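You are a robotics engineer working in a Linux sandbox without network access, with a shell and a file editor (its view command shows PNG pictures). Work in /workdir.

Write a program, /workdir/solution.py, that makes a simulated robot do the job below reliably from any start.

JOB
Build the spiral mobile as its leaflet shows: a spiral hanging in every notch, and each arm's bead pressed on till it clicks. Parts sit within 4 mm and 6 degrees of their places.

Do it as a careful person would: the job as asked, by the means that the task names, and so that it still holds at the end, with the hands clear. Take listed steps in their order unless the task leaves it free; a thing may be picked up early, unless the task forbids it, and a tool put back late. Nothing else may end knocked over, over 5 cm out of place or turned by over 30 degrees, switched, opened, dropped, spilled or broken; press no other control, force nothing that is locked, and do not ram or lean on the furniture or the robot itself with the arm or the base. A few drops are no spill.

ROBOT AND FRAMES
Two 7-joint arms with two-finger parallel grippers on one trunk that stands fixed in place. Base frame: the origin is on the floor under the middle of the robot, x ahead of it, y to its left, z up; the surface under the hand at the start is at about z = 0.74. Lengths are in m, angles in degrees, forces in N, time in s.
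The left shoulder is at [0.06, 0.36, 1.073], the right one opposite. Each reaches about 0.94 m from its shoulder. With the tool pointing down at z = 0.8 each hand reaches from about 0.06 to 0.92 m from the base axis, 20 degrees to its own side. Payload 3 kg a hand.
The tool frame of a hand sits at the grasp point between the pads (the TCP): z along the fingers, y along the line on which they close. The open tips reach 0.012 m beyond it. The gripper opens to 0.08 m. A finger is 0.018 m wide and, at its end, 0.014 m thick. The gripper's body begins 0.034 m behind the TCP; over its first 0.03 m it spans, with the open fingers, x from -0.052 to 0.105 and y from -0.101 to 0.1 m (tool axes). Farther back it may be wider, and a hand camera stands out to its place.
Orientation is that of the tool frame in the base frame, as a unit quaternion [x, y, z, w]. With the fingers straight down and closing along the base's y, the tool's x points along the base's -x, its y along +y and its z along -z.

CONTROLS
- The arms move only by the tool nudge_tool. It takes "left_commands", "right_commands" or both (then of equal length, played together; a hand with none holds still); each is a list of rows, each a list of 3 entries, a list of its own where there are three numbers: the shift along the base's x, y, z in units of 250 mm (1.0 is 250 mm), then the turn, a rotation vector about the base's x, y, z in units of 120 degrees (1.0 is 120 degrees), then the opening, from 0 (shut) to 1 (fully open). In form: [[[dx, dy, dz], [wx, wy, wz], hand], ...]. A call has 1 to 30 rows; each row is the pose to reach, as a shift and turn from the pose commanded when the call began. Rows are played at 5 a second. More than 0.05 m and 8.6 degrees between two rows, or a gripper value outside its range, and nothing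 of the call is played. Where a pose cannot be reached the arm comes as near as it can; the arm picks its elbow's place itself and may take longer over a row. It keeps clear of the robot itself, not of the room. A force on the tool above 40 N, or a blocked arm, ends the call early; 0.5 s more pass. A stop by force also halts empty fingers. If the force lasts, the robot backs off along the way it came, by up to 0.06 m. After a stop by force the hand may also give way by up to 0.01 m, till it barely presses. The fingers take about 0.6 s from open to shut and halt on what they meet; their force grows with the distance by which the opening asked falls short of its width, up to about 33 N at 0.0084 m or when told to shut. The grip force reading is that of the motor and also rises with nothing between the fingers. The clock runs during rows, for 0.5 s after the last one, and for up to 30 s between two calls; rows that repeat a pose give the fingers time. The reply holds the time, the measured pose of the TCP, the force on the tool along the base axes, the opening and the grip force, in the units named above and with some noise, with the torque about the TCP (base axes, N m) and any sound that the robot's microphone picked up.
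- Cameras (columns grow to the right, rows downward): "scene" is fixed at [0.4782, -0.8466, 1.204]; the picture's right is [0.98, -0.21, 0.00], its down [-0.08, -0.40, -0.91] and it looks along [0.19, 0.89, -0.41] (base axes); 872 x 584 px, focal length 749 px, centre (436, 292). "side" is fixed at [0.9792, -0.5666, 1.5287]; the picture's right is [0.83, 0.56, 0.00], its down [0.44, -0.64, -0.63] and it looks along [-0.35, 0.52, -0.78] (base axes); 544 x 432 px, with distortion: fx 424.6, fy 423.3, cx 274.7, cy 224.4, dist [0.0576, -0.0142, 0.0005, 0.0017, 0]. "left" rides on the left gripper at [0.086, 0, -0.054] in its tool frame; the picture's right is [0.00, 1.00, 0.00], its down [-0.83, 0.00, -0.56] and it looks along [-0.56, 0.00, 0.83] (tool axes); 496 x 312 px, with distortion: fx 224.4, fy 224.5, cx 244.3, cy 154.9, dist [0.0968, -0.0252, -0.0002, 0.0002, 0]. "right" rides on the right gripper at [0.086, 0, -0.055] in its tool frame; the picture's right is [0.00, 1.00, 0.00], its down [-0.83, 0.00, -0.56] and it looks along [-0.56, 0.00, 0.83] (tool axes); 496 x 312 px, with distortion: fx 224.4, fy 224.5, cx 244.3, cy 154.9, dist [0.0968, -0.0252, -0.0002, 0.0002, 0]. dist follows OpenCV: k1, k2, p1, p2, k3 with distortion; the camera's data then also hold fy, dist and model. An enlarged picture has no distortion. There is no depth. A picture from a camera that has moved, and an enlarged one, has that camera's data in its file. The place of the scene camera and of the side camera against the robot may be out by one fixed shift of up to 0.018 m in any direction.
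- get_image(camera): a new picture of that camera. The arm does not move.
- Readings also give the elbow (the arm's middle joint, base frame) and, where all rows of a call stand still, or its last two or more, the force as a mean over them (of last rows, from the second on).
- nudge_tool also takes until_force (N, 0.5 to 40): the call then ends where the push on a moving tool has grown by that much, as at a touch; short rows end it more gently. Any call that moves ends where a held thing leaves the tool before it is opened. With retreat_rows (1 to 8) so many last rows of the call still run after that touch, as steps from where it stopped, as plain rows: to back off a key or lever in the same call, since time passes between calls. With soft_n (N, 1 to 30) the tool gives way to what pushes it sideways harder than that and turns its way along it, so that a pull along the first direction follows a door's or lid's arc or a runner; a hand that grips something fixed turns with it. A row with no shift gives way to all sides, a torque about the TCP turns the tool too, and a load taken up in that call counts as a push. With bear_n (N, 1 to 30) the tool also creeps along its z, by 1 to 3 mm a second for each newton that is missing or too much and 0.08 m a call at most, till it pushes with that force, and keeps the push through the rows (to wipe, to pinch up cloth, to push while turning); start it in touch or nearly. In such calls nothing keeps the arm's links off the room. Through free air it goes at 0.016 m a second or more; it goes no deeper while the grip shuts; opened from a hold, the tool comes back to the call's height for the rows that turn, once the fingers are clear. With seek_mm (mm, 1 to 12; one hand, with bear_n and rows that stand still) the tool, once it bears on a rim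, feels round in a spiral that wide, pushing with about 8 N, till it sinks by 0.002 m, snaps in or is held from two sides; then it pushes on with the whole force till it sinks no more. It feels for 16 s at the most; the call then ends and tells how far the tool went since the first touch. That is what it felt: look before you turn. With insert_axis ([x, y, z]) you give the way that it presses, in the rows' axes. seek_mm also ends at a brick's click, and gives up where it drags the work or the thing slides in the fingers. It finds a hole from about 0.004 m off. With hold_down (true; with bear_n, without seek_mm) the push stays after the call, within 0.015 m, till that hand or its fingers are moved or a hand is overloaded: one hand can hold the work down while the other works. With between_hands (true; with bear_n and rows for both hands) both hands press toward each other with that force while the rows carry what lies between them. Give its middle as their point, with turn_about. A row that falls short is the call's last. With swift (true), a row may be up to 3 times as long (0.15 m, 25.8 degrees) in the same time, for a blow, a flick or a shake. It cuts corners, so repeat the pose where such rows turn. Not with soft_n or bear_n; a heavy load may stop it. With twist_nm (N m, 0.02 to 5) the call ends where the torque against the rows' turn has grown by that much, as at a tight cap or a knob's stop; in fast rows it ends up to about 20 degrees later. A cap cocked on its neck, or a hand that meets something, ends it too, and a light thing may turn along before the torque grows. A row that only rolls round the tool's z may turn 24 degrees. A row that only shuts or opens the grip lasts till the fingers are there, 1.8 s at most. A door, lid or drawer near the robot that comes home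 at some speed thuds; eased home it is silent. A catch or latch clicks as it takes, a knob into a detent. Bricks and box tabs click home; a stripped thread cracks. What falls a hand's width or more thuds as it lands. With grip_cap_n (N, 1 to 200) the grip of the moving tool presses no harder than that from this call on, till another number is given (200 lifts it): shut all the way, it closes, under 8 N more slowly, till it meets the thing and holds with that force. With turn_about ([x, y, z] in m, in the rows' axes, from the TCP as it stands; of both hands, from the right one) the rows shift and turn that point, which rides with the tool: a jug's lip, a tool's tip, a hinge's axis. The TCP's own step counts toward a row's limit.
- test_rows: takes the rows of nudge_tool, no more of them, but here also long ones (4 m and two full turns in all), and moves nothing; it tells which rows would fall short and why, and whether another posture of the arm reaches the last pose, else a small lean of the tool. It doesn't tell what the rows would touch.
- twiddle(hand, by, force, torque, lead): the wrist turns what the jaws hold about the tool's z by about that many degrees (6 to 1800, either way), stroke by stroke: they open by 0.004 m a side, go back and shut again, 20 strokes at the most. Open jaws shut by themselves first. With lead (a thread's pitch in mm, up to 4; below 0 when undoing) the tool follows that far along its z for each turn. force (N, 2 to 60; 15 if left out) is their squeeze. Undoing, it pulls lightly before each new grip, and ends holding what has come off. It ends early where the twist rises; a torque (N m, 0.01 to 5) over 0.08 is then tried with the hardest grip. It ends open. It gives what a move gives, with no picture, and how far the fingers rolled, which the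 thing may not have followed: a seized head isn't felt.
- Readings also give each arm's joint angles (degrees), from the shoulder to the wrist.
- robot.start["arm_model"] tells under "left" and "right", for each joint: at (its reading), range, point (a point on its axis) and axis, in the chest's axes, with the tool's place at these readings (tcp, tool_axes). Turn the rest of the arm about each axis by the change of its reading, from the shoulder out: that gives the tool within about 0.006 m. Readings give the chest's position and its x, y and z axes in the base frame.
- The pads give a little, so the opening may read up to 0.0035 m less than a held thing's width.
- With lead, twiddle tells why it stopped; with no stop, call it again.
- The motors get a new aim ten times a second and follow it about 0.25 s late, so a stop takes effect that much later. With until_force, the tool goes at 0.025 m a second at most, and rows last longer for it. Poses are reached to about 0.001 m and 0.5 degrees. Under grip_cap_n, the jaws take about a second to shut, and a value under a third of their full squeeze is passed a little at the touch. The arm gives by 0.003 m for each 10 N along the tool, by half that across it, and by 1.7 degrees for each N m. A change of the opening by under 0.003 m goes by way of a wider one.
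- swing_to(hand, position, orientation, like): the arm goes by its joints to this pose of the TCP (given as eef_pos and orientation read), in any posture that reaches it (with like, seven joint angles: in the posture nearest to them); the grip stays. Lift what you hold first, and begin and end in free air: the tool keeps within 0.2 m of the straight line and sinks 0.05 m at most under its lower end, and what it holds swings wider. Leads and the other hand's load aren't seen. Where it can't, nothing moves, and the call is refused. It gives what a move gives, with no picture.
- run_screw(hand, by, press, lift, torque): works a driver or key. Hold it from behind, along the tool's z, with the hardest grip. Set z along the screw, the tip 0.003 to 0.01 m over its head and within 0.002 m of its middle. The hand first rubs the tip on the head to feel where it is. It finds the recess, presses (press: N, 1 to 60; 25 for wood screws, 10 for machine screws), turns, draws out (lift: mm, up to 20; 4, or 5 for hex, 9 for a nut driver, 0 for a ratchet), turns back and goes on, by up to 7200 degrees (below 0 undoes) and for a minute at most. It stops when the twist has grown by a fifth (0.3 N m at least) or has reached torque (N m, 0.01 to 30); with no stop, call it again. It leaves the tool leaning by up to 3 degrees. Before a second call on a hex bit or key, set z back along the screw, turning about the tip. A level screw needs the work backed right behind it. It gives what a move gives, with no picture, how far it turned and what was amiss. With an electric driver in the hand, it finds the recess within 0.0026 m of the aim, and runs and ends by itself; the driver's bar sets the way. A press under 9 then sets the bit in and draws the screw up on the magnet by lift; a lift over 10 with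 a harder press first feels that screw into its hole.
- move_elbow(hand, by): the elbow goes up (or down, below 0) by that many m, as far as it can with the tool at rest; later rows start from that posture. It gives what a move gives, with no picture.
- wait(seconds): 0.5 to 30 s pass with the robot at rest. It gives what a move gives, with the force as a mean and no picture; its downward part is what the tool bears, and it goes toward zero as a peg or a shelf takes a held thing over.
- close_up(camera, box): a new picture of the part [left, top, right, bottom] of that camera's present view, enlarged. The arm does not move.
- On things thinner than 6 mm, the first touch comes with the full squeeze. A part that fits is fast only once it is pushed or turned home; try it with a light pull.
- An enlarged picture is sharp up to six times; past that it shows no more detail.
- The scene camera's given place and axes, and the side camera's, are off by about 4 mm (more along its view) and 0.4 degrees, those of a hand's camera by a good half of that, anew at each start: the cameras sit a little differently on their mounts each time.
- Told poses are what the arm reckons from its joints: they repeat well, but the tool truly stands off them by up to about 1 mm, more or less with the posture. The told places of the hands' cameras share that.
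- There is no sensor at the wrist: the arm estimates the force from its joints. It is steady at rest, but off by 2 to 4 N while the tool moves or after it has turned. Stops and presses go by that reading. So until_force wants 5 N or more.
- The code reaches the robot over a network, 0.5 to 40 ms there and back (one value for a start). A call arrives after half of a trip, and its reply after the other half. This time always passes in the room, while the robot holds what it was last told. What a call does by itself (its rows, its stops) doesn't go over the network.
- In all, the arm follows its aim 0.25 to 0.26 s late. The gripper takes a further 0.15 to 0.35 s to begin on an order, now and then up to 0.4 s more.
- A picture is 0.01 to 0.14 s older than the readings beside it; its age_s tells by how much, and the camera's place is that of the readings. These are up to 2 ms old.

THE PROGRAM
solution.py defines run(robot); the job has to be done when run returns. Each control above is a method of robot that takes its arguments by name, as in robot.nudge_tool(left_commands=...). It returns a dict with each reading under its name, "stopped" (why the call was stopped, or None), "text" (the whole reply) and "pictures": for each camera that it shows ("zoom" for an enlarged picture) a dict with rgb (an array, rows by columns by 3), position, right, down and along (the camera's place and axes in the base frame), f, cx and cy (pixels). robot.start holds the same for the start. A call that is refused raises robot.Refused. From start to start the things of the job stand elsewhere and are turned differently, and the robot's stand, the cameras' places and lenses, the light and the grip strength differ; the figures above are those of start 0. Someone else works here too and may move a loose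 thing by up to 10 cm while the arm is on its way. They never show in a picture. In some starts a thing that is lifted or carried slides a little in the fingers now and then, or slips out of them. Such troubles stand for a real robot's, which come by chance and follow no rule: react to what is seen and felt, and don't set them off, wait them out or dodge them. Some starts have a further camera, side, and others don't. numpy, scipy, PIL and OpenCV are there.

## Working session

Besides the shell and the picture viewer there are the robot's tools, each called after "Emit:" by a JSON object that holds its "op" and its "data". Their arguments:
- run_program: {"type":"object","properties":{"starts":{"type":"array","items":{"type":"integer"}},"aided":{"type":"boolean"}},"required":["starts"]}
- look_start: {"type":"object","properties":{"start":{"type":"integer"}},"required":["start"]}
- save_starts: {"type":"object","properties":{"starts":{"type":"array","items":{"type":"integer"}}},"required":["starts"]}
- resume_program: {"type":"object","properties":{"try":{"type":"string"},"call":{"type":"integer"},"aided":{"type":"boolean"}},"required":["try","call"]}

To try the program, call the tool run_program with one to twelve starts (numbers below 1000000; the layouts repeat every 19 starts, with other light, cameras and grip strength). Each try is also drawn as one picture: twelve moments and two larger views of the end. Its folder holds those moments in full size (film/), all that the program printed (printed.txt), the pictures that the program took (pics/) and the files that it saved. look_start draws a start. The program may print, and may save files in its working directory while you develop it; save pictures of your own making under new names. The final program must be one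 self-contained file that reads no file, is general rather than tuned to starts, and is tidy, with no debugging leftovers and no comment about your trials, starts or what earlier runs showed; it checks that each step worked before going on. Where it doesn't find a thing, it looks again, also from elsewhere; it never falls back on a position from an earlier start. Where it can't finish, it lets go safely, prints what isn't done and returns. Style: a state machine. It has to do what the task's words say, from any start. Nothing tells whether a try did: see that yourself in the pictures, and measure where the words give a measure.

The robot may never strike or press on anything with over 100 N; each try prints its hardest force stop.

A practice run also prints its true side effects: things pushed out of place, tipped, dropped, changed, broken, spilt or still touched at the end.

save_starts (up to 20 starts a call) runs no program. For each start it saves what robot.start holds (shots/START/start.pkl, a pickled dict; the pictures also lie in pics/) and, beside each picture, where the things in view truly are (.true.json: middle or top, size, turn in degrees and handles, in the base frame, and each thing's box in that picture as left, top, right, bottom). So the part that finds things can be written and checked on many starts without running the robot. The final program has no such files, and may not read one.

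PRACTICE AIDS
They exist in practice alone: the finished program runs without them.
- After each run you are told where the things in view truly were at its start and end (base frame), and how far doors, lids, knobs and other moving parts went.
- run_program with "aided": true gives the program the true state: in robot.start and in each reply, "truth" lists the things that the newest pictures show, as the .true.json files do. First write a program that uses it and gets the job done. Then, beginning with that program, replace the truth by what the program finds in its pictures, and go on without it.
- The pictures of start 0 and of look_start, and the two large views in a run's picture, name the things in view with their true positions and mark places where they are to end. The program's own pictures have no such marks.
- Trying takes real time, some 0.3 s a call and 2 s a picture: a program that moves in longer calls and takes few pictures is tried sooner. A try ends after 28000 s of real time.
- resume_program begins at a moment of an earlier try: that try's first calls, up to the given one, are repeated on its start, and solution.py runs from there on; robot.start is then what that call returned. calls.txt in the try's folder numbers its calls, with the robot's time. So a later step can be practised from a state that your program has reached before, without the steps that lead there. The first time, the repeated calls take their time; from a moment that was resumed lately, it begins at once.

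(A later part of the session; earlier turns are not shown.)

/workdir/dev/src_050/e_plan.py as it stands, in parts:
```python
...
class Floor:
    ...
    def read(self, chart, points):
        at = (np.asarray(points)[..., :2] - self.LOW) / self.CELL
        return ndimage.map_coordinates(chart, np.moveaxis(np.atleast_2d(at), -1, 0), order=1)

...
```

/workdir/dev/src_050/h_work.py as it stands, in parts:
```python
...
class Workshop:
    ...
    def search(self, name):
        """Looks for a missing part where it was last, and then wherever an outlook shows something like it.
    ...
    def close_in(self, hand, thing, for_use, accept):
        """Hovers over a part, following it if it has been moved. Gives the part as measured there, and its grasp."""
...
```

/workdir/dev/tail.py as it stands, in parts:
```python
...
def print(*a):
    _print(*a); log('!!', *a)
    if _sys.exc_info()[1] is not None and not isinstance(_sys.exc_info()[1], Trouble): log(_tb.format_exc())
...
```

View /tmp/m.png

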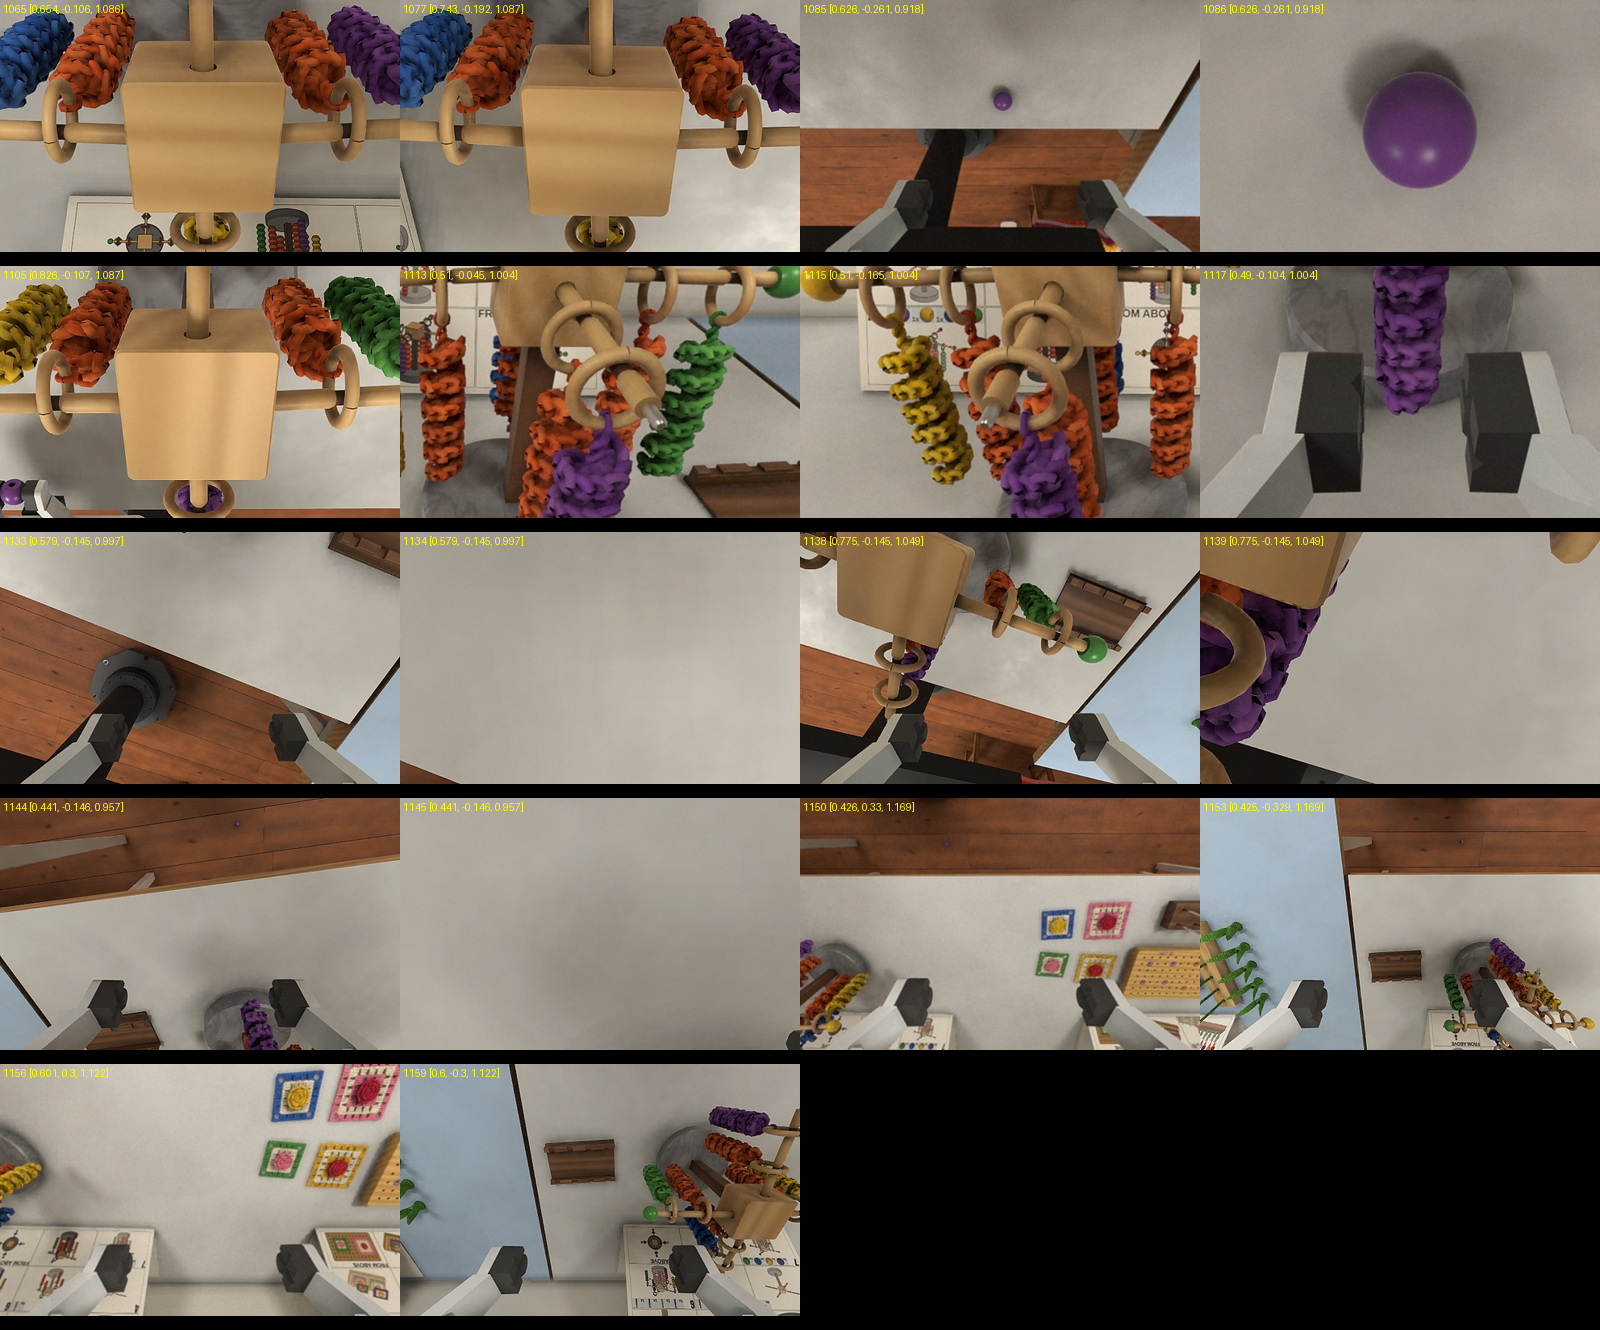

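```bash
cd /workdir; for r in 037 038 039 042 043 047 050; do for d in runs/${r}_start*; do s=$(grep -h "slipped" $d/printed.txt | sed 's/.*: the //; s/ slipped.*//' | tr '\n' ','); e=$(tail -1 $d/printed.txt | cut -c1-30); [ -n "$s" ] && echo "$(basename $d): $s => $e"; done; done; cat src/e_plan.py
```

```text
038_start76: orange spiral,orange spiral,green spiral, => The mobile is built.
039_start66: post,blue spiral,green bead, => The mobile is built.
039_start68: orange spiral,blue bead, => The mobile is built.
042_start69: green spiral,purple bead, => The mobile is built.
042_start74: hub,blue bead, => The mobile is built.
042_start75: yellow spiral,blue bead,purple bead, => The mobile is built.
043_start84: hub,orange spiral, => The mobile is built.
043_start85: post,orange spiral,green bead, => The mobile is built.
043_start87: orange spiral,purple bead,purple bead, => Not done: the beads; standing 
043_start89: blue spiral, => Not done: the outer spirals; t
043_start91: purple spiral,purple spiral,yellow spiral,green bead, => Not done: the beads; standing 
043_start92: orange spiral, => Not done: the inner spirals; t
047_start101: blue bead, => The mobile is built.
047_start103: orange spiral,purple bead, => The mobile is built.
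047_start104: orange spiral,purple spiral,purple spiral, => The mobile is built.
047_start94: hub,hub,blue spiral, => The mobile is built.
047_start96: post, => Not done: the beads; standing 
047_start97: green bead, => The mobile is built.
047_start98: blue bead,blue bead, => The mobile is built.
050_start106: yellow spiral, => The mobile is built.
050_start107: post,green spiral,purple spiral, => The mobile is built.
050_start108: hub,orange spiral, => Not done: the beads; standing 
050_start114: hub,orange spiral,purple bead, => Not done: the beads; standing 
050_start115: green spiral, => The mobile is built.
050_start116: post,green spiral,green spiral,yellow spiral, => The mobile is built.
# ---------------------------------------------------------------- reach and clearance

def balls(points, radius):
    points = np.atleast_2d(points)
    return np.c_[points, np.broadcast_to(radius, len(points))]


def carried(pose, body):
    return np.c_[pose(body[:, :3]), body[:, 3]]


def gap_between(a, b):
    if not len(a) or not len(b):
        return 1.0
    return float(np.min(distance.cdist(a[:, :3], b[:, :3]) - a[:, 3:] - b[:, 3]))


# The forearm bulges toward the other arm. Its balls: back from the wrist, to that side, radius.
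FOREARM = np.array([[0, 0, 0.058], [0, 0.045, 0.058], [0, 0.08, 0.056], [0.05, 0.085, 0.048], [0.10, 0.075, 0.046],
                    [0.15, 0.06, 0.052], [0.20, 0.02, 0.062], [0.25, 0, 0.06], [0.30, 0, 0.06]])
WRIST = np.vstack([balls(np.outer(np.linspace(-0.135, -0.28, 5), Z), 0.051),
                   balls(corners((0,), (-0.068, 0.068), (-0.122,)), 0.026)])
PALM = np.vstack([balls(corners((0,), np.linspace(-0.075, 0.075, 5), (-0.06, -0.08)), 0.034),
                  balls([[0.092, 0, -0.064], [0.06, 0, -0.085], [-0.03, 0, -0.083]], 0.026)])


class Chain:
    """The joints of one arm, from the robot's own model."""

    def __init__(self, model, chest):
        self.at, self.limits = np.array(model["at"]), np.array(model["range"])
        self.points, self.axes = chest(model["point"]), unit(model["axis"]) @ chest.R.T
        self.tool = chest * Pose(model["tcp"], np.array(model["tool_axes"]).T)
        self.shoulder = self.points[0]
        self.back = np.sign(self.axes[4] @ (self.points[3] - self.points[4]))
        self.inward = -np.sign(self.shoulder[1] * self.axes[1, 1])

    def forward(self, q):
        """The tool's pose, and a point and the axis of each joint."""
        R, p, points, axes = np.eye(3), np.zeros(3), np.empty((7, 3)), np.empty((7, 3))
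        for k in range(7):
            points[k], axes[k] = R @ self.points[k] + p, R @ self.axes[k]
            R = R @ turn(self.axes[k] * (q[k] - self.at[k]))
            p = points[k] - R @ self.points[k]
        return Pose(p, R) * self.tool, points, axes

    def links(self, q):
        """The tool's pose, and balls that cover the arm from the shoulder to the wrist."""
        tool, points, axes = self.forward(q)
        forearm = points[4] + FOREARM[:, :2] @ [self.back * axes[4], self.inward * axes[5]]
        return tool, np.vstack([balls(np.linspace(points[0], points[2], 5), 0.075),
                                balls(points[3] + np.outer((-0.055, 0, 0.055), axes[3]), 0.065),
                                balls(forearm, FOREARM[:, 2]), balls((points[4] + tool(-Z * 0.207)) / 2, 0.054)])

    def body(self, q, opening):
        """Balls that cover the arm and its hand."""
        tool, links = self.links(q)
        fingers = balls(corners((0,), np.array([-1, 1]) * (opening / 2 + 0.01), (0, -0.02)), 0.017)
        return np.vstack([links, carried(tool, np.vstack([WRIST, PALM, fingers]))])

    def margin(self, q):
        """How many degrees a posture keeps from the joints' limits and from a stretched elbow."""
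        return min(np.min(q - self.limits[:, 0]), np.min(self.limits[:, 1] - q), q[3] - 40)

    def solve(self, goal, q, settle=0):
        """The posture near q that reaches the goal, or None. Settling steps ease it away from the limits."""
        middle, half = self.limits.mean(1), np.ptp(self.limits, axis=1) / 2
        for k in range(settle + 25):
            tool, points, axes = self.forward(q)
            error = np.r_[goal.p - tool.p, 0.3 * np.radians(turn_of(goal.R @ tool.R.T))]
            if k >= settle and norm(error) < 3e-4:
                return q if self.margin(q) > 6 else None
            J = np.vstack([np.cross(axes, tool.p - points).T, 0.3 * axes.T])
            inverse = J.T @ np.linalg.inv(J @ J.T + 2e-4 * np.eye(6))
            ease = -(k < settle) * (0.3 * ((q - middle) / half) ** 7 + 0.003 * np.eye(7)[2] * q[2])
            step = inverse @ error + ease - inverse @ (J @ ease)
            q = np.clip(q + np.degrees(step) * min(1, 0.35 / (np.abs(step).max() + 1e-9)), *self.limits.T)
        return None

    def swung(self, q):
        """This posture, and then those for the same tool pose with the elbow ever further out."""
        goal = self.forward(q)[0]
        for _ in range(6):
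            yield q
            tool, points, axes = self.forward(q)
            free = np.linalg.svd(np.vstack([np.cross(axes, tool.p - points).T, axes.T]))[2][-1]
            out = np.cross(Z, goal.p - self.shoulder) * self.shoulder[1]
            q = self.solve(goal, q + 15 * free * np.sign((self.forward(q + free)[1][3] - points[3]) @ out))
            if q is None:
                return

    def posture(self, goal, *then):
        """A posture for the goal, elbow up, from which the further poses are reached too; or None."""
        flange = goal(-Z * 0.207) - self.shoulder
        if norm(flange) > 0.8:
            return None
        best, best_merit = None, -1e9
        for twist, bend in ((0, 55), (-100, 70), (100, 70)):
            q = np.array([azimuth_of(flange) * self.axes[0, 2], 20, 0, 110, twist, bend, 0.0])
            tool, _, axes = self.forward(q)
            q[6] = np.clip(wrap(turn_of(goal.R @ tool.R.T) @ axes[6] + 45) - 45, *(self.limits[6] + [10, -10]))
            path = [self.solve(goal, q, 14)]
            for pose in then:
                path.append(None if path[-1] is None else self.solve(pose, path[-1]))
            if path[-1] is not None:
                merit = min(min(self.margin(q), 30, np.hypot(q[5], 0.3 * q[4])) for q in path) - abs(path[0][2]) / 10
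                if merit > best_merit:
                    best, best_merit = path[0], merit
            if best_merit > 12 or (twist == 0 and goal.R[2, 2] < -0.95):
                break
        return best


def block(xs, ys, zs, pitch=0.0):
    low, high = np.sort([xs, ys, zs], axis=1).T
    return (low + high) / 2, (high - low) / 2, turn(Y * pitch)


HAND_BLOCKS = [block((-0.023, 0.023), (-0.101, 0.101), (-0.050, -0.034)),
               block((-0.031, 0.031), (-0.103, 0.103), (-0.105, -0.050)),
               block((-0.053, 0.0), (-0.04, 0.04), (-0.104, -0.062)),
               block((0.083, 0.103), (-0.013, 0.013), (-0.078, -0.050), -45),
               block((0.027, 0.088), (-0.007, 0.007), (-0.0925, -0.0805), -26)]
# A finger's outline beside its pad, in steps: from and to along y, from and to along z.
FINGER = np.array([[0.0, 0.0145, -0.008, 0.012], [0.007, 0.0175, -0.013, -0.008], [0.007, 0.0205, -0.02, -0.013],
                   [0.007, 0.0235, -0.027, -0.02], [0.007, 0.027, -0.034, -0.027]])


def palm_gap(local):
    """The least distance from the gripper's body, camera and wrist to balls that are given in the tool's frame."""
    outside = [np.maximum(np.abs((local[:, :3] - middle) @ R) - half, 0) for middle, half, R in HAND_BLOCKS]
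    return min(np.min(np.linalg.norm(outside, axis=2) - local[:, 3]), gap_between(WRIST, local))


def hand_gap(tool, opening, obstacles):
    """The least distance from a hand, with its camera and wrist, to the obstacles' balls and the table."""
    gap = min(tool(middle)[2] - np.abs(tool.R[2] @ R) @ half for middle, half, R in HAND_BLOCKS) - TABLE
    local = carried(tool.inverse(), obstacles)
    local = local[np.linalg.norm(local[:, :3] + Z * 0.14, axis=1) - local[:, 3] < 0.25]
    if not len(local):
        return min(gap, 0.1)
    x, y, z = np.abs(local[:, :1]), np.abs(local[:, 1:2]) - opening / 2, local[:, 2:3]
    outside = np.sqrt(np.maximum(x - 0.0095, 0) ** 2 + (y - np.clip(y, *FINGER.T[:2])) ** 2
                      + (z - np.clip(z, *FINGER.T[2:])) ** 2)
    return min(gap, np.min(outside - local[:, 3:]), palm_gap(local))


def links_gap(links, obstacles):
    """The same for the arm from the elbow on, less a margin for its own choice of posture."""
    links = links[5:]
    return min(gap_between(links, obstacles), np.min(links[:, 2] - links[:, 3]) - TABLE) - 0.006


SIGNS = corners((-1, 0, 1), (-1, 0, 1), (-1, 0, 1))
BODIES = {
    "foot": np.vstack([balls(around(-Z * 0.008, r, n), 0.008) for r, n in ((0.063, 40), (0.04, 16))]
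                      + [balls(around(-Z * 0.022, 0.063, 40), 0.008)]),
    "post": balls(np.linspace(-Z * 0.08, Z * 0.08, 17), 0.0115),
    "hub": np.vstack([balls(SIGNS * (HUB / 2 - 0.006), 0.007), balls(np.zeros(3), 0.022)]),
    "arm": balls(np.linspace(X * 0.003, X * 0.117, 20), 0.0045),
    "spiral": np.vstack([balls(np.linspace(-X * (COIL_FROM + 0.012), -X * (COIL_TO - 0.012), 9), COIL_R + 0.0005),
                         balls(around(np.zeros(3), RING_R, 10), 0.004)]),
    "bead": balls(np.zeros(3), BEAD_R),
    "rack": balls(corners(np.linspace(0.016, 0.086, 8), np.linspace(-0.013, 0.013, 4), (-0.01,)), 0.007),
    "leaflet": balls(np.array([Y * y + CARD_UP * up + X * 0.008 for y in np.linspace(-0.2, 0.2, 21)
                               for up in np.linspace(0.005, CARD_HIGH - 0.01, 16)]), 0.011),
}


def body_of(things):
    return np.vstack([np.zeros((0, 4))] + [carried(thing.pose, BODIES[thing.kind]) for thing in things])


class Mobile:
    """What is built so far. Arm k sticks out of the hub's face at the hub's yaw + 90 k degrees."""

    def __init__(self, foot):
        self.foot, self.post, self.hub = foot, None, None
        self.arms, self.spirals, self.beads = set(), set(), set()

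    def turned(self, yaw):
        """How it would stand, upright, with the hub at this yaw."""
        mobile = Mobile(flat(self.foot.p, yaw))
        mobile.post = mobile.seat_of_post()
        mobile.hub = mobile.seat_of_hub()
        mobile.arms, mobile.spirals, mobile.beads = self.arms, self.spirals, self.beads
        return mobile

    def when_due(self, kind, place, yaw):
        """How it will stand at that place when it is the turn of a part of this kind."""
        mobile = Mobile(flat(place)).turned(yaw)
        if kind in ("spiral", "bead"):
            mobile.arms, mobile.spirals = set(range(4)), set(product(range(4), NOTCH))
        if kind == "hub":
            mobile.hub = None
        return self if kind == "post" else mobile

    def stand(self, post):
        """Takes in where the post was seen; the foot is under it."""
        self.post, self.foot = post, flat([*post(Z * (SOCKET_DEPTH - POST[2]) / 2)[:2], self.foot.p[2]], post.yaw)

    def settle(self, hub):
        """Takes in where the hub was seen; the post leans to it."""
        self.hub = hub
        self.post = Pose(self.seat_of_post().p + (hub.p - self.foot.p) * [0.5, 0.5, 0], hub.R)

    def seat_of_post(self):
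        return self.foot * Pose(Z * (POST[2] / 2 - SOCKET_DEPTH))

    def seat_of_hub(self):
        return self.post * Pose(Z * (POST[2] / 2 - HUB_DEPTH + HUB[2] / 2))

    def seat_of_arm(self, k, droop=0.0):
        bottom = Pose(X * (HUB[0] / 2 - BORE_DEPTH) + Z * BORE_UP, turn(Y * droop))
        return self.hub * flat((0, 0, 0), 90 * k) * bottom * flat(X * ARM_LEN, 180)

    def arm(self, k):
        return self.seat_of_arm(k, 2.5)

    def parts(self):
        stand = {"foot": self.foot, "post": self.post, "hub": self.hub}
        parts = [Thing(kind, pose) for kind, pose in stand.items() if pose]
        parts += [Thing("arm", self.arm(k)) for k in self.arms]
        parts += [Thing("spiral", hanging(self.arm(k), NOTCH[notch]), COLOURS[k] if notch == "outer" else "orange")
                  for k, notch in self.spirals]
        return parts + [Thing("bead", bead_seat(self.arm(k)), COLOURS[k]) for k in self.beads]

    def covers(self, thing):
        """Whether the mobile hangs over a loose part that reaches out of the fingers, and so bars lifting it."""
        over, from_above = body_of([part for part in self.parts() if part.kind not in ("foot", "post")]), [1, 1, 0, 1]
        return thing.kind != "bead" and gap_between(body_of([thing]) * from_above, over * from_above) < 0.002


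def hanging(arm, along, drop=RING_R - RING_TUBE - NOTCH_R):
    """The pose of a spiral whose ring is around the arm, so far from its tip and so far under its axis."""
    inward = heading(arm.yaw)
    return Pose(arm(X * along) - Z * drop, np.c_[Z, np.cross(-inward, Z), -inward])


def bead_seat(arm):
    return arm * Pose(X * (PIN_LEN - BEAD_LIES), np.c_[Z, Y, -X])


def lowest(R):
    """The height of the TCP at which the tips of a tool with these axes just clear the table."""
    return TABLE + 0.001 + np.abs(R[2]) @ [0.008, 0.02, 0.0125]


def askew(kind, up):
    """By how many degrees a part is tipped, given the room's upward direction in its own axes."""
    if kind in ("bead", "hub"):
        return np.degrees(np.arccos(np.clip(up[..., 2], -1, 1)))
    return np.degrees(np.abs(np.arcsin(np.clip(up[..., 2 if kind == "post" else 0], -1, 1))))


def roll_of(spiral):
    return wrap(np.degrees(np.arctan2(*spiral.pose.R[2, 1:])), 180)


def lies_well(thing):
    """Whether a part lies in the posture in which it is taken for building in."""
    if thing.kind == "spiral" and abs(roll_of(thing)) > 13:
        return False
    return askew(thing.kind, thing.pose.R[2]) < {"bead": 40, "hub": 15, "spiral": 6}.get(thing.kind, 3.5)


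def righting(thing, R):
    """The turn of a tool with these axes that best rights the part in its fingers, and the tip that remains."""
    tilts, start = np.radians(np.arange(-18, 55, 2)), np.arcsin(R[2, 0])
    ups = np.c_[np.sin(tilts), 0 * tilts, -np.cos(tilts)] @ R.T @ thing.pose.R
    left = np.maximum(askew(thing.kind, ups), 20 if thing.kind in ("bead", "hub") else 0)
    best = np.argmin(left + np.abs(tilts - start))
    return turn(R[:, 1] * np.degrees(tilts[best] - start)), left[best]


def grasps(thing, for_use):
    """Ways to take a lying part, best first, as (tool pose, openings): to build it in, or merely to move it."""
    pose, yaw, well, ways = thing.pose, thing.pose.yaw, lies_well(thing), []

    def add(point, azimuths, tilts, ahead, openings, cost=0.0, rise=0.0):
        for azimuth, tilt in product(azimuths, tilts):
            R = lean(azimuth, tilt, ahead)
            height = max(point[2] + rise, lowest(R))
            back = heading(azimuth) * (height - point[2]) / 2 * (tilt > 36)
            effort = cost + abs(tilt - tilts[0]) / 10 + abs(wrap(azimuth)) / 150
            effort += 0 if well else max(righting(thing, R)[1], 35 * (thing.kind in ("bead", "hub"))) / 3
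            ways.append((effort, Pose([*(point - back)[:2], height], R), openings))

    if for_use and not well:
        return []
    if thing.kind in ("post", "arm", "spiral") and askew(thing.kind, pose.R[2]) > 50:
        facing = azimuth_of(pose.R[:, 0 if thing.kind == "post" else 2])
        for aside in range(0, 360, 90 if thing.kind == "post" else 30):
            add(thing.middle, [facing + aside], (70, 62, 54), True, (0.046, 0.036), abs(wrap(aside, 180)) / 15)
    elif thing.kind == "post":
        for along, shift in product((pose.R[:, 2], -pose.R[:, 2]), (0.0, -0.015, 0.015, -0.03)):
            point, azimuths = pose.p + along * shift, [azimuth_of(along)]
            if for_use:
                add(point, azimuths, (35, 28, 20), True, (0.04, 0.03), abs(shift) * 60)
            else:
                add(point, azimuths, (0, 10, 18), False, (0.04, 0.03), abs(shift) * 60)
                add(point + along * shift, azimuths, (0, 20), True, (0.04, 0.03), abs(shift) * 120 + 2)
    elif thing.kind == "hub":
        azimuths = [azimuth_of(side) + 90 * way for side in pose.R.T[:2] if abs(side[2]) < 0.5 for way in (1, -1)]
        add(pose.p, azimuths, (0, 8, 15, 22), False, (0.078, 0.068), 0.0, 0.009)
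        add(pose.p, azimuths, (0, 8, 15, 22) if well else (20, 36, 52), True, (0.078, 0.068), 1.0, 0.009 * well)
    elif thing.kind == "arm":
        tilts = (15, 8, 0, 20) if well and pose.p[2] > TABLE + ARM_LIES / 2 else (0, 8)
        add(pose(X * 0.0505), [yaw], tilts, False, (0.024, 0.018), rise=0.0025)
        for along, ahead in () if for_use else product((0.06, 0.045, 0.085, 0.1, 0.018, 0.113), (False, True)):
            add(pose(X * along), [yaw, yaw + 180], (0, 15, 30)[:2 + ahead], ahead, (0.024, 0.018, 0.014),
                1 + abs(along - 0.06) * 60 + ahead, 0.0035)
    elif thing.kind == "spiral":
        if for_use:
            add(pose(-X * 0.045), [yaw], (0, 5, 10), True, (0.046, 0.04, 0.035))
        for back, ahead in () if for_use else product((0.07, 0.09, 0.05, 0.11, 0.122), (True, False)):
            add(pose(-X * back), [yaw, yaw + 180], (0, 10, 20, 28, 45)[:4 + ahead], ahead, (0.046, 0.04, 0.035),
                abs(back - 0.07) * 30 + 0.5 * (not ahead))
    else:
        add(pose.p, np.arange(0, 360, 30), (0,), True, (0.04, 0.03))
        add(pose.p, np.arange(0, 360, 30), (0, 8, 15), False, (0.04, 0.03), 0.3)
        if not for_use:
            add(pose.p, np.arange(-120, 121, 15), (22, 30, 42, 52), True, (0.04, 0.03, 0.025), 2.5)
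    return [way[1:] for way in sorted(ways, key=lambda way: way[0])]


def backed(tool, far):
    """The tool on its way to or from a grasp: above it, or behind it if it leans much."""
    return tool.shifted(far * (Z if tool.R[2, 2] < -0.8 else -tool.R[:, 2]))


HOVER = 0.11
Grasp = namedtuple("Grasp", "tool opening posture gap")


def check_grasp(chain, tool, openings, obstacles, least=0.002, posture=None):
    """The grasp with its clearance, if the hand gets straight to it, in the given posture or any; else None."""
    gaps = [hand_gap(tool, opening, obstacles) for opening in openings]
    opening, gap = next(way for way in zip(openings, gaps) if way[1] > min(0.004, max(gaps) - 0.001))
    hover = backed(tool, HOVER)
    for height in np.arange(0.02, 0.22, 0.02):
        if gap < least:
            return None
        gap = min(gap, hand_gap(backed(tool, height), opening, obstacles))
    first = chain.posture(hover, tool) if posture is None else chain.solve(hover, posture)
    if first is None or gap < least:
        return None
    best, best_gap = None, least
    for q in chain.swung(first) if posture is None else [first]:
        low = chain.solve(tool, q)
        if low is None or best_gap > 0.02:
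            break
        arm_gap = min(links_gap(chain.links(between)[1], obstacles) for between in np.linspace(low, q, 3))
        if arm_gap > best_gap:
            best, best_gap = q, arm_gap
    return None if best is None else Grasp(tool, opening, best, min(gap, best_gap))


def best_grasp(chain, thing, for_use, obstacles, accept=lambda tool: True):
    """The first grasp with ample clearance, or else the clearest one."""
    best = None
    for tool, openings in grasps(thing, for_use):
        grasp = check_grasp(chain, tool, openings, obstacles, best.gap + 0.002 if best else 0.002)
        if grasp and palm_gap(carried(tool.inverse(), body_of([thing]))) > 0 and accept(tool):
            best = grasp
            if best.gap > 0.006:
                break
    return best


class Floor:
    """A map of where the table is bare, apart from the mobile's own parts. Balls cover what may stand beyond it."""
    CELL, LOW = 0.005, np.array([0.3, -0.7])

    def __init__(self):
        self.grid = corners(0.3 + self.CELL * np.arange(150), -0.7 + self.CELL * np.arange(280), (TABLE,))
        self.bare = np.zeros(len(self.grid), bool)
        self.distance, self.from_edge, self.beyond = None, None, np.zeros((0, 4))

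    def add(self, classes):
        seen = classes.view.shows(self.grid, 2) & (np.linalg.norm(self.grid - classes.view.pose.p, axis=1) < 0.6)
        at = np.rint(classes.view.project(self.grid[seen])).astype(int)
        self.bare[seen] |= (classes.grey & (classes.value > 0.4))[at[:, 1], at[:, 0]]

    def finish(self, things, foot, leaflet):
        bare = self.bare.copy()
        rackless = [thing for thing in things if thing.pose.p[2] < TABLE + ARM_LIES - 0.002 or thing.kind == "hub"]
        for x, y, z, radius in body_of(rackless):
            bare |= np.hypot(self.grid[:, 0] - x, self.grid[:, 1] - y) < radius + 0.008 + 0.6 * (z - TABLE)
        bare |= np.linalg.norm((self.grid - foot.p)[:, :2], axis=1) < FOOT_R
        if leaflet:
            local = leaflet.pose.inverse()(self.grid)
            bare &= (local[:, 0] < 0) | (np.abs(local[:, 1]) > CARD_HALF)
        bare = ndimage.binary_closing(bare.reshape(150, 280), np.ones((2, 2)))
        patches = ndimage.label(ndimage.binary_opening(ndimage.binary_fill_holes(bare), np.ones((5, 5))))[0]
        table = patches == np.argmax(np.bincount(patches[patches > 0]))
        self.distance, self.from_edge = (ndimage.distance_transform_edt(np.pad(mask, 1))[1:-1, 1:-1] * self.CELL
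                                         for mask in (bare & table, table))
        across = self.grid[table.ravel(), 1]
        sides = [*(across.min() - [0.33, 0.5]), *(across.max() + [0.22, 0.4])]
        self.beyond = balls(corners(np.arange(0.5, 1.05, 0.1), sides, (TABLE + 0.1,)), 0.15)

    def read(self, chart, points):
        at = (np.asarray(points)[..., :2] - self.LOW) / self.CELL
        return ndimage.map_coordinates(chart, np.moveaxis(np.atleast_2d(at), -1, 0), order=1)

    def room(self, points):
        """The distance from these points to the table's edge or to the nearest foreign thing."""
        return self.read(self.distance, points)

    def inland(self, points):
        return self.read(self.from_edge, points)


def off_path(points, a, b):
    """The level distances of points from the straight way between a and b."""
    points, a, way = np.atleast_2d(points)[:, :2], a[:2], (b - a)[:2]
    share = np.clip((points - a) @ way / (way @ way + 1e-9), 0, 1)
    return np.linalg.norm(points - a - np.outer(share, way), axis=1)


def room_to_take(thing, places):
    """How far these places are from the hand and wrist that take a part, beyond what the mobile needs there."""
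    grip, side, needed = {"spiral": (-0.045, 1, 0.175), "arm": (0.05, -1, 0.155), "bead": (0, 1, 0.165),
                          "hub": (0, -1, 0.125), "post": (0, -1, 0)}[thing.kind]
    grip = thing.pose(X * grip)
    return off_path(places, grip, grip + 0.09 * unit([0.06, 0.36 * side, grip[2]] - grip)) - needed


def in_the_way(thing, start, place, margin=0.0):
    """Whether a part lies where the foot is drawn along, or too near the mobile to be picked up later."""
    body = body_of([thing])
    on_path = np.min(off_path(body, start, place) - body[:, 3]) < FOOT_R + 0.008 + margin
    return on_path or room_to_take(thing, place)[0] < margin


def choose_place(chain, floor, things, foot, leaflet):
    """Where the mobile is best built: in reach, over the table, and clear of the parts that are still to be picked."""
    places = corners(np.arange(0.57, 0.78, 0.01), np.arange(-0.22, 0.16, 0.01), (foot.p[2],))
    places = places[np.linalg.norm((places - chain.shoulder)[:, :2], axis=1) < 0.735]
    room = floor.room(np.linspace(foot.p, places, 12))
    cost = 3 * np.linalg.norm(places - foot.p, axis=1)
    cost += 100 * ((room.min(0) < np.minimum(FOOT_R + 0.005, room[0] - 0.003)) | (room[-1] < FOOT_R + 0.015))
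    cost += 4 * np.mean([floor.room(places - X * back) < 0.01 for back in np.arange(0.12, 0.2, 0.01)], 0)
    if leaflet:
        cost += 100 * np.maximum(0, 0.14 + leaflet.pose.inverse()(places)[:, 0])
    for thing in things:
        if thing.kind != "post":
            moving = {"bead": 0.4, "hub": 0.7, "spiral": 3.0, "arm": 20.0}[thing.kind]
            wanted = {"spiral": 0.06, "arm": 0.03}.get(thing.kind)
            cramped = np.maximum(1 - room_to_take(thing, places) / wanted, 0) if wanted else 0
            cost += np.where([in_the_way(thing, foot.p, place) for place in places], moving, 1.5 * cramped ** 2)
    return places[np.argmin(cost)]
```

```bash
cd /workdir && cat dev/tail.py | head -90; grep -n -B6 -A3 "bead slipped" runs/047_start98/log.txt | cut -c1-220 | head -60
```

```text
# ======================= dev logging (not part of the final program)
import time as _time, traceback as _tb, sys as _sys, os as _os, pickle as _pk
np.set_printoptions(precision=4, suppress=True, linewidth=220)
_D = dict(n=0, pic=0, truth=[], t0=_time.time(), link=None)
def log(*a):
    with open('log.txt', 'a') as f: _print(*a, file=f)
_print = print
def print(*a):
    _print(*a); log('!!', *a)
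    if _sys.exc_info()[1] is not None and not isinstance(_sys.exc_info()[1], Trouble): log(_tb.format_exc())
def _where():
    return '<'.join([f.name for f in _tb.extract_stack()[:-2] if f.name not in ('call','play','run','<module>','wrapped','__exit__','_call','_fit_pose','fit_bead','fitted','<listcomp>','<genexpr>','_checked','checked') and 'solution' in f.filename][::-1][:4])
_call0 = Link.call
def _call(self, control, **k):
    _D['link'] = self
    r = _call0(self, control, **k); _D['n'] += 1
    if r.get('truth'): _D['truth'] = r['truth']
    if control not in ('close_up', 'get_image'):
        h = k.get('hand') or ('left' if 'left_commands' in k else 'right')
        extra = [l for l in r['text'].split('\n') if l and not l.startswith(('left_','right_','time','chest','left joints','right joints','stops so','stopped in'))]
        log(f"[{_D['n']}] t={r['time']:.0f} {control[:5]} {h[0]} {_where()} p={r[h+'_eef_pos']} F={r[h+'_force']} o={r[h+'_opening']} q={[round(a) for a in r[h+'_joint angles']]} {(r['stopped'] or '')[:90]} {[e[:150] for e in extra] or ''}")
    return r
Link.call = _call
_ck0 = Hand.checked
def _checked(self, *a):
    try: return _ck0(self, *a)
    except Slip as e: log('!! SLIP', e, _where(), self.pose.p); raise
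Hand.checked = _checked
def _draw(view, rows):
    im = (np.clip(view.rgb / np.percentile(view.rgb, 99.5), 0, 1) ** 0.7 * 255).astype('u1')[..., ::-1].copy()
    for r, col in rows:
        for u in view.project(r[:, :3]): cv2.circle(im, tuple(int(a) for a in np.clip(u, -99, 2000) * 16), 13, col, -1, cv2.LINE_AA, 4)
    return im
_fit0 = fit_pose
def _fit_pose(outline, guess, shift, angle, views, hidden=None, pivot=None):
    pose, support = _fit0(outline, guess, shift, angle, views, hidden, pivot)
    w = _where()
    if 'find_' not in w.split('<')[0]:
        _D['pic'] += 1; ims = []
        for v in views:
            r = placed(outline, pose, pose)(np.zeros(6), v)
            keep = (r[:, 15] > 0) & v.shows(r[:, :3]) & ~screened(r[:, :3], v.pose.p, v.screens if hidden is None else np.vstack([v.screens, hidden]))
            ims.append(_draw(v, [(r[keep], (0, 255, 0))])[:312, :496])
        im = np.hstack([cv2.copyMakeBorder(i, 0, 312 - i.shape[0], 0, 496 - i.shape[1], 0) for i in ims])
        t = f"{_D['pic']} {w.split('<')[0]} {support:.2f}"
        cv2.putText(im, t, (3, 13), 0, 0.5, (0, 0, 0), 3); cv2.putText(im, t, (3, 13), 0, 0.5, (0, 255, 255), 1)
        cv2.imwrite(f"f{_D['pic']:03d}.jpg", im, [1, 88])
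        d = (pivot or guess).inverse(); a, b = d * guess, d * pose
        near = sorted(_D['truth'], key=lambda t: min(norm(np.array(t['centre']) - pose(o)) for o in ((0,0,0),(0.06,0,0),(-0.0565,0,0),(0,0,-.015))))[:1]
        tr = ''
        for t in near:
            k = t['name'].split()[-1]; mid = pose({'arm': (0.0605,0,0), 'spiral': (-0.0565,0,0), 'foot': (0,0,-.015)}.get(k, (0,0,0)))
            tr = f"| true {k} err={np.round((mid - t['centre']) * 1000, 1)} yaw={t['yaw']} tilt={t['tilt']}"
        log(f"   fit {_D['pic']} {w} sup={support:.2f} p={pose.p} yaw={pose.yaw:.1f} d={np.round((b.p - a.p) * 1000, 1)} r={np.round(turn_of(b.R @ a.R.T), 1)} {tr}")
        if _os.environ.get('KEEP') or KEEP: _pk.dump(dict(views=[dict(rgb=v.rgb.astype('f2'), p=v.pose.p, R=v.pose.R, f=v.f, c=v.centre, covered=v.covered, screens=v.screens) for v in views], guess=(guess.p, guess.R), pose=(pose.p, pose.R), pivot=pivot and (pivot.p, pivot.R), hidden=hidden, shift=shift, angle=angle, where=w, truth=_D['truth']), open(f"k{_D['pic']:03d}.pkl", 'wb'))
    return pose, support
fit_pose = _fit_pose
_fb0 = fit_bead
def fit_bead(bead, shift, views, pivot=None):
    global _fit0
    r = _fb0(bead, shift, views, pivot); keep = _fit0; _fit0 = lambda *a: r
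    try: return _fit_pose(bead.outline, bead.pose, shift, 0, views, None, pivot)
    finally: _fit0 = keep
KEEP = False
def _wrap(cls, name):
    f = getattr(cls, name)
    def wrapped(self, *a, **k):
        log(f"== {name} {[getattr(x, 'name', x) for x in a if not callable(x) and not isinstance(x, list)]} real={_time.time() - _D['t0']:.0f}")
        try: r = f(self, *a, **k)
        except Trouble as e:
            log('   trouble in', name, e); raise
        if name == 'survey':
            log('   place', self.place, 'foot', self.mobile.foot.p, self.mobile.foot.yaw, 'leaflet', self.world.leaflet and self.world.leaflet.pose.p)
            for t in self.world.things: log('     ', t.name, t.middle, round(t.pose.yaw), round(t.merit, 2))
            for h in self.hands: log('   mount', h.mount.p * 1000, turn_of(h.mount.R), h.white)
            _pk.dump(dict(things=[(t.kind, t.pose.p, t.pose.R, t.colour, t.merit) for t in self.world.things], foot=(self.mobile.foot.p, self.mobile.foot.R), leaflet=self.world.leaflet and (self.world.leaflet.pose.p, self.world.leaflet.pose.R), bare=self.world.floor.bare, place=self.place), open('world.pkl', 'wb'))
        if name == 'find_ring':
            log('   ring off', r and f"{(a[0].inverse()(r.pose(X * RING_R))[0] - NOTCH[a[2]]) * 1000:.1f}/{wrap(azimuth_of(r.pose.R[:, 2]) - a[0].yaw, 180):.0f}")
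        if name == 'press_bead' and SIDE_VIEW: _side(self, self.mobile.arm(a[0])(X * 0.03), 'bead')
        if name in ('press_bead', 'hang_outer', 'hang_inner', 'check_arm') and _D['truth']: _state(self, name)
        if name == STOP_AFTER: raise SystemExit
        return r
    setattr(cls, name, wrapped)
STOP_AFTER = None; SIDE_VIEW = False
def _state(self, name):
    self.left.link.call('get_image', camera='scene'); T = _D['truth']
    hub = [t for t in T if 'hub' in t['name']]
    if not hub: return
945-[883] t=1293 nudge l step<go<view_arm<come_to_arm p=[0.4924, -0.1109, 0.9183] F=[2.2, 2.8, 1.4] o=0.0191 q=[63, 32, -1, 120, -114, 78, -25]  
946-   fit 129 view_arm<come_to_arm<press_bead sup=0.68 p=[ 0.5381 -0.0499  0.9283] yaw=1.5 d=[ 1.1 -0.2 -0.5] r=[0.  0.2 0.7] 
947-[885] t=1294 nudge l step<go<come_to_arm<press_bead p=[0.4729, -0.0505, 0.9186] F=[0.1, 2.7, 1.1] o=0.0191 q=[63, 25, -2, 132, -116, 79, -20]  
948-   fit 130 inspect<come_to_arm<press_bead sup=0.92 p=[ 0.4801 -0.0504  0.9182] yaw=-161.0 d=[-0.  -0.   0.6] r=[0. 0. 0.] 
949-[887] t=1296 nudge l step<go<press_bead p=[0.5028, -0.051, 0.9274] F=[1.0, 1.3, 1.3] o=0.0097 q=[62, 27, -3, 129, -118, 79, -21]  ['heard: thud']
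950-[888] t=1297 nudge l grip<step<go<press_bead p=[0.5028, -0.0508, 0.9279] F=[1.1, 1.3, 1.6] o=0.0353 q=[62, 27, -3, 129, -118, 79, -21]  
951:!! SLIP the blue bead slipped out of the left hand step<go<press_bead [ 0.5028 -0.0508  0.9279]
952-[889] t=1298 nudge r grip<release_hub<holding_hub<press_bead p=[0.6681, -0.0481, 0.9519] F=[0.7, 1.0, -2.7] o=0.0684 q=[26, 30, 2, 94, -1, 56, -153]  
953-[890] t=1300 nudge r step<release_hub<holding_hub<press_bead p=[0.6677, -0.0479, 1.0327] F=[-0.3, 1.0, -4.1] o=0.0684 q=[25, 26, 2, 89, -1, 66, -153]  
954-[891] t=1301 nudge r grip<release_hub<holding_hub<press_bead p=[0.6677, -0.0479, 1.0326] F=[-0.2, 0.8, -4.2] o=0.0799 q=[25, 26, 2, 89, -1, 66, -153]  
955:   trouble in press_bead the blue bead slipped out of the left hand
956:!! Trouble with the beads: the blue bead slipped out of the left hand.
957-== search ['blue bead'] real=1054
958-[892] t=1302 nudge l step<travel<travel<visit p=[0.5025, -0.0512, 0.988] F=[0.9, 2.9, 3.0] o=0.0353 q=[61, 18, -3, 132, -117, 76, -26]  
959-[893] t=1304 swing l swing_to<swing<cross_to<travel p=[0.53, 0.1081, 1.0053] F=[1.7, 4.8, 2.5] o=0.0353 q=[56, 11, -8, 143, -113, 85, -23]  
--
1076-[1007] t=1497 nudge r glide<skim<travel<travel p=[0.4376, -0.1355, 0.7836] F=[0.6, -2.6, -2.0] o=0.0184 q=[50, 21, -16, 143, -15, 23, -59]  
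1077-[1008] t=1498 swing r swing_to<glide<skim<travel p=[0.437, -0.1363, 0.7834] F=[-0.2, -3.4, -2.2] o=0.0184 q=[36, 20, -4, 142, -25, 26, -51]  
1078-[1009] t=1500 nudge r glide<skim<travel<travel p=[0.4393, -0.1139, 0.784] F=[1.1, -3.5, -2.0] o=0.0184 q=[52, 24, -12, 138, -56, 36, -37]  
1079-[1010] t=1502 nudge r glide<skim<travel<travel p=[0.4404, -0.0766, 0.784] F=[-0.1, -2.8, -2.1] o=0.0184 q=[65, 28, -14, 136, -83, 47, -22]  
1080-[1011] t=1504 nudge r step<go<lay_down<relay p=[0.4743, -0.097, 0.7554] F=[1.2, 1.4, -0.1] o=0.0 q=[61, 34, -16, 132, -89, 43, -19] stopped in row 3 (right hand): the force on the tool changed by as much as was aske
1081-[1012] t=1506 nudge r grip<step<go<lay_down p=[0.4743, -0.097, 0.7554] F=[0.6, 0.1, 0.0] o=0.036 q=[61, 34, -16, 132, -89, 43, -19]  
1082:!! SLIP the blue bead slipped out of the right hand step<go<lay_down<relay [ 0.4743 -0.097   0.7554]
1083-[1013] t=1508 nudge r step<go<leaving<lay_down p=[0.3988, -0.0529, 0.8201] F=[1.9, -0.4, -1.1] o=0.036 q=[68, 21, -10, 139, -76, 53, -25]  
1084:   trouble in relay the blue bead slipped out of the right hand
1085:   trouble in press_bead the blue bead slipped out of the right hand
1086:!! Trouble with the beads: the blue bead slipped out of the right hand.
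1087-== search ['blue bead'] real=1182
1088-[1014] t=1510 nudge r grip<examine<search<recover p=[0.3989, -0.0529, 0.8201] F=[1.9, 0.4, -0.7] o=0.0799 q=[68, 21, -10, 139, -76, 53, -25]  
1089-[1015] t=1512 swing r swing_to<swing<cross_to<travel p=[0.3695, -0.0898, 0.8416] F=[0.3, -2.2, 0.3] o=0.0799 q=[49, 7, -5, 150, -41, 31, -101]  
```

```bash
cd /workdir && python3 - <<'E'
import re,glob
import numpy as np
for f in sorted(glob.glob('runs/0[34][0-9]_start*/log.txt')):
    L=open(f).read().split('\n')
    for i,l in enumerate(L):
        m=re.match(r'!! SLIP the (.*) slipped out of the (\w+) hand (\S*) \[(.*)\]',l)
        if not m: continue
        p=np.array(m[4].split(),float)
        nxt=None
        for l2 in L[i+1:i+400]:
            k=re.search(r'fit \d+ close_in.* p=\[(.*?)\]',l2)
            if k: nxt=np.array(k[1].split(),float); break
        if 'bead' in m[1] or 'hub' in m[1] or 'post' in m[1]:
            print(f.split('/')[1], m[1], m[3][:45], p.round(3), '->', None if nxt is None else (nxt.round(3), round(float(np.hypot(*(nxt-p)[:2])),3)))
E
```

```text
033_start22 blue bead step<press<press_on<_press_on [ 0.538 -0.048  0.933] -> (array([0.489, 0.515, 0.743]), 0.565)
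034_start24 yellow bead glide<cross_to<travel<travel [0.504 0.14  0.951] -> (array([0.49 , 0.106, 0.748]), 0.037)
035_start29 hub step<go<leaving<take [ 0.658 -0.322  0.821] -> None
036_start29 green bead step<go<lay_down<put_back [ 0.619 -0.16   0.798] -> (array([ 0.621, -0.16 ,  0.748]), 0.002)
039_start66 post glide<cross_to<travel<travel [ 0.65  -0.149  0.907] -> (array([ 0.676, -0.182,  0.749]), 0.042)
039_start66 green bead step<go<lay_down<relay [ 0.481 -0.3    0.77 ] -> (array([ 0.48 , -0.3  ,  0.746]), 0.001)
039_start68 blue bead glide<cross_to<travel<travel [0.5  0.26 0.94] -> (array([0.613, 0.067, 0.748]), 0.224)
042_start69 purple bead step<go<come_to_arm<press_bead [0.501 0.002 0.919] -> (array([0.459, 0.079, 0.748]), 0.088)
042_start74 hub step<go<leaving<take [ 0.503 -0.334  0.821] -> (array([ 0.503, -0.35 ,  0.761]), 0.016)
042_start74 blue bead step<travel<travel<park [0.454 0.052 0.929] -> (array([0.453, 0.054, 0.747]), 0.002)
042_start75 blue bead swing_to<glide<cross_to<travel [0.512 0.246 0.924] -> (array([0.469, 0.218, 0.747]), 0.051)
042_start75 purple bead glide<cross_to<travel<travel [0.529 0.148 0.941] -> (array([0.76 , 0.576, 0.746]), 0.486)
043_start84 hub step<travel<travel<set_hub [ 0.568 -0.216  0.927] -> (array([ 0.467, -0.24 ,  0.768]), 0.104)
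043_start85 post step<go<leaving<take [ 0.732 -0.136  0.805] -> (array([ 0.732, -0.133,  0.749]), 0.003)
043_start85 green bead glide<cross_to<travel<travel [0.461 0.18  0.94 ] -> (array([0.568, 0.213, 0.748]), 0.113)
043_start87 purple bead step<go<leaving<take [ 0.521 -0.286  0.804] -> (array([ 0.533, -0.313,  0.747]), 0.03)
043_start87 purple bead glide<cross_to<travel<travel [0.503 0.01  0.982] -> None
043_start91 green bead glide<cross_to<travel<travel [0.455 0.46  1.082] -> None
047_start101 blue bead glide<skim<travel<travel [0.459 0.122 0.815] -> (array([0.473, 0.08 , 0.752]), 0.044)
047_start103 purple bead glide<skim<travel<travel [0.485 0.093 0.919] -> (array([0.469, 0.088, 0.75 ]), 0.016)
047_start94 hub step<travel<travel<set_hub [ 0.749 -0.335  1.021] -> (array([ 0.78 , -0.366,  0.761]), 0.043)
047_start94 hub step<travel<travel<set_hub [ 0.78  -0.366  0.926] -> (array([ 0.775, -0.37 ,  0.762]), 0.006)
047_start96 post step<travel<travel<set_post [ 0.591 -0.217  0.885] -> (array([ 0.595, -0.214,  0.75 ]), 0.005)
047_start97 green bead glide<skim<travel<travel [ 0.554 -0.034  0.833] -> (array([ 0.571, -0.121,  0.749]), 0.088)
047_start98 blue bead step<go<press_bead [ 0.503 -0.051  0.928] -> (array([ 0.487, -0.118,  0.75 ]), 0.068)
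047_start98 blue bead step<go<lay_down<relay [ 0.474 -0.097  0.755] -> (array([ 0.458, -0.085,  0.748]), 0.02)
048_start96 blue bead step<_step<press<press_on [ 0.562 -0.129  0.929] -> (array([ 0.718, -0.02 ,  0.756]), 0.191)
048_start96 green bead step<_step<press<press_on [ 0.566 -0.134  0.928] -> (array([ 0.502, -0.143,  0.748]), 0.064)
048_start96 green bead step<_step<press<press_on [ 0.565 -0.132  0.928] -> (array([ 0.531, -0.08 ,  0.748]), 0.063)
```

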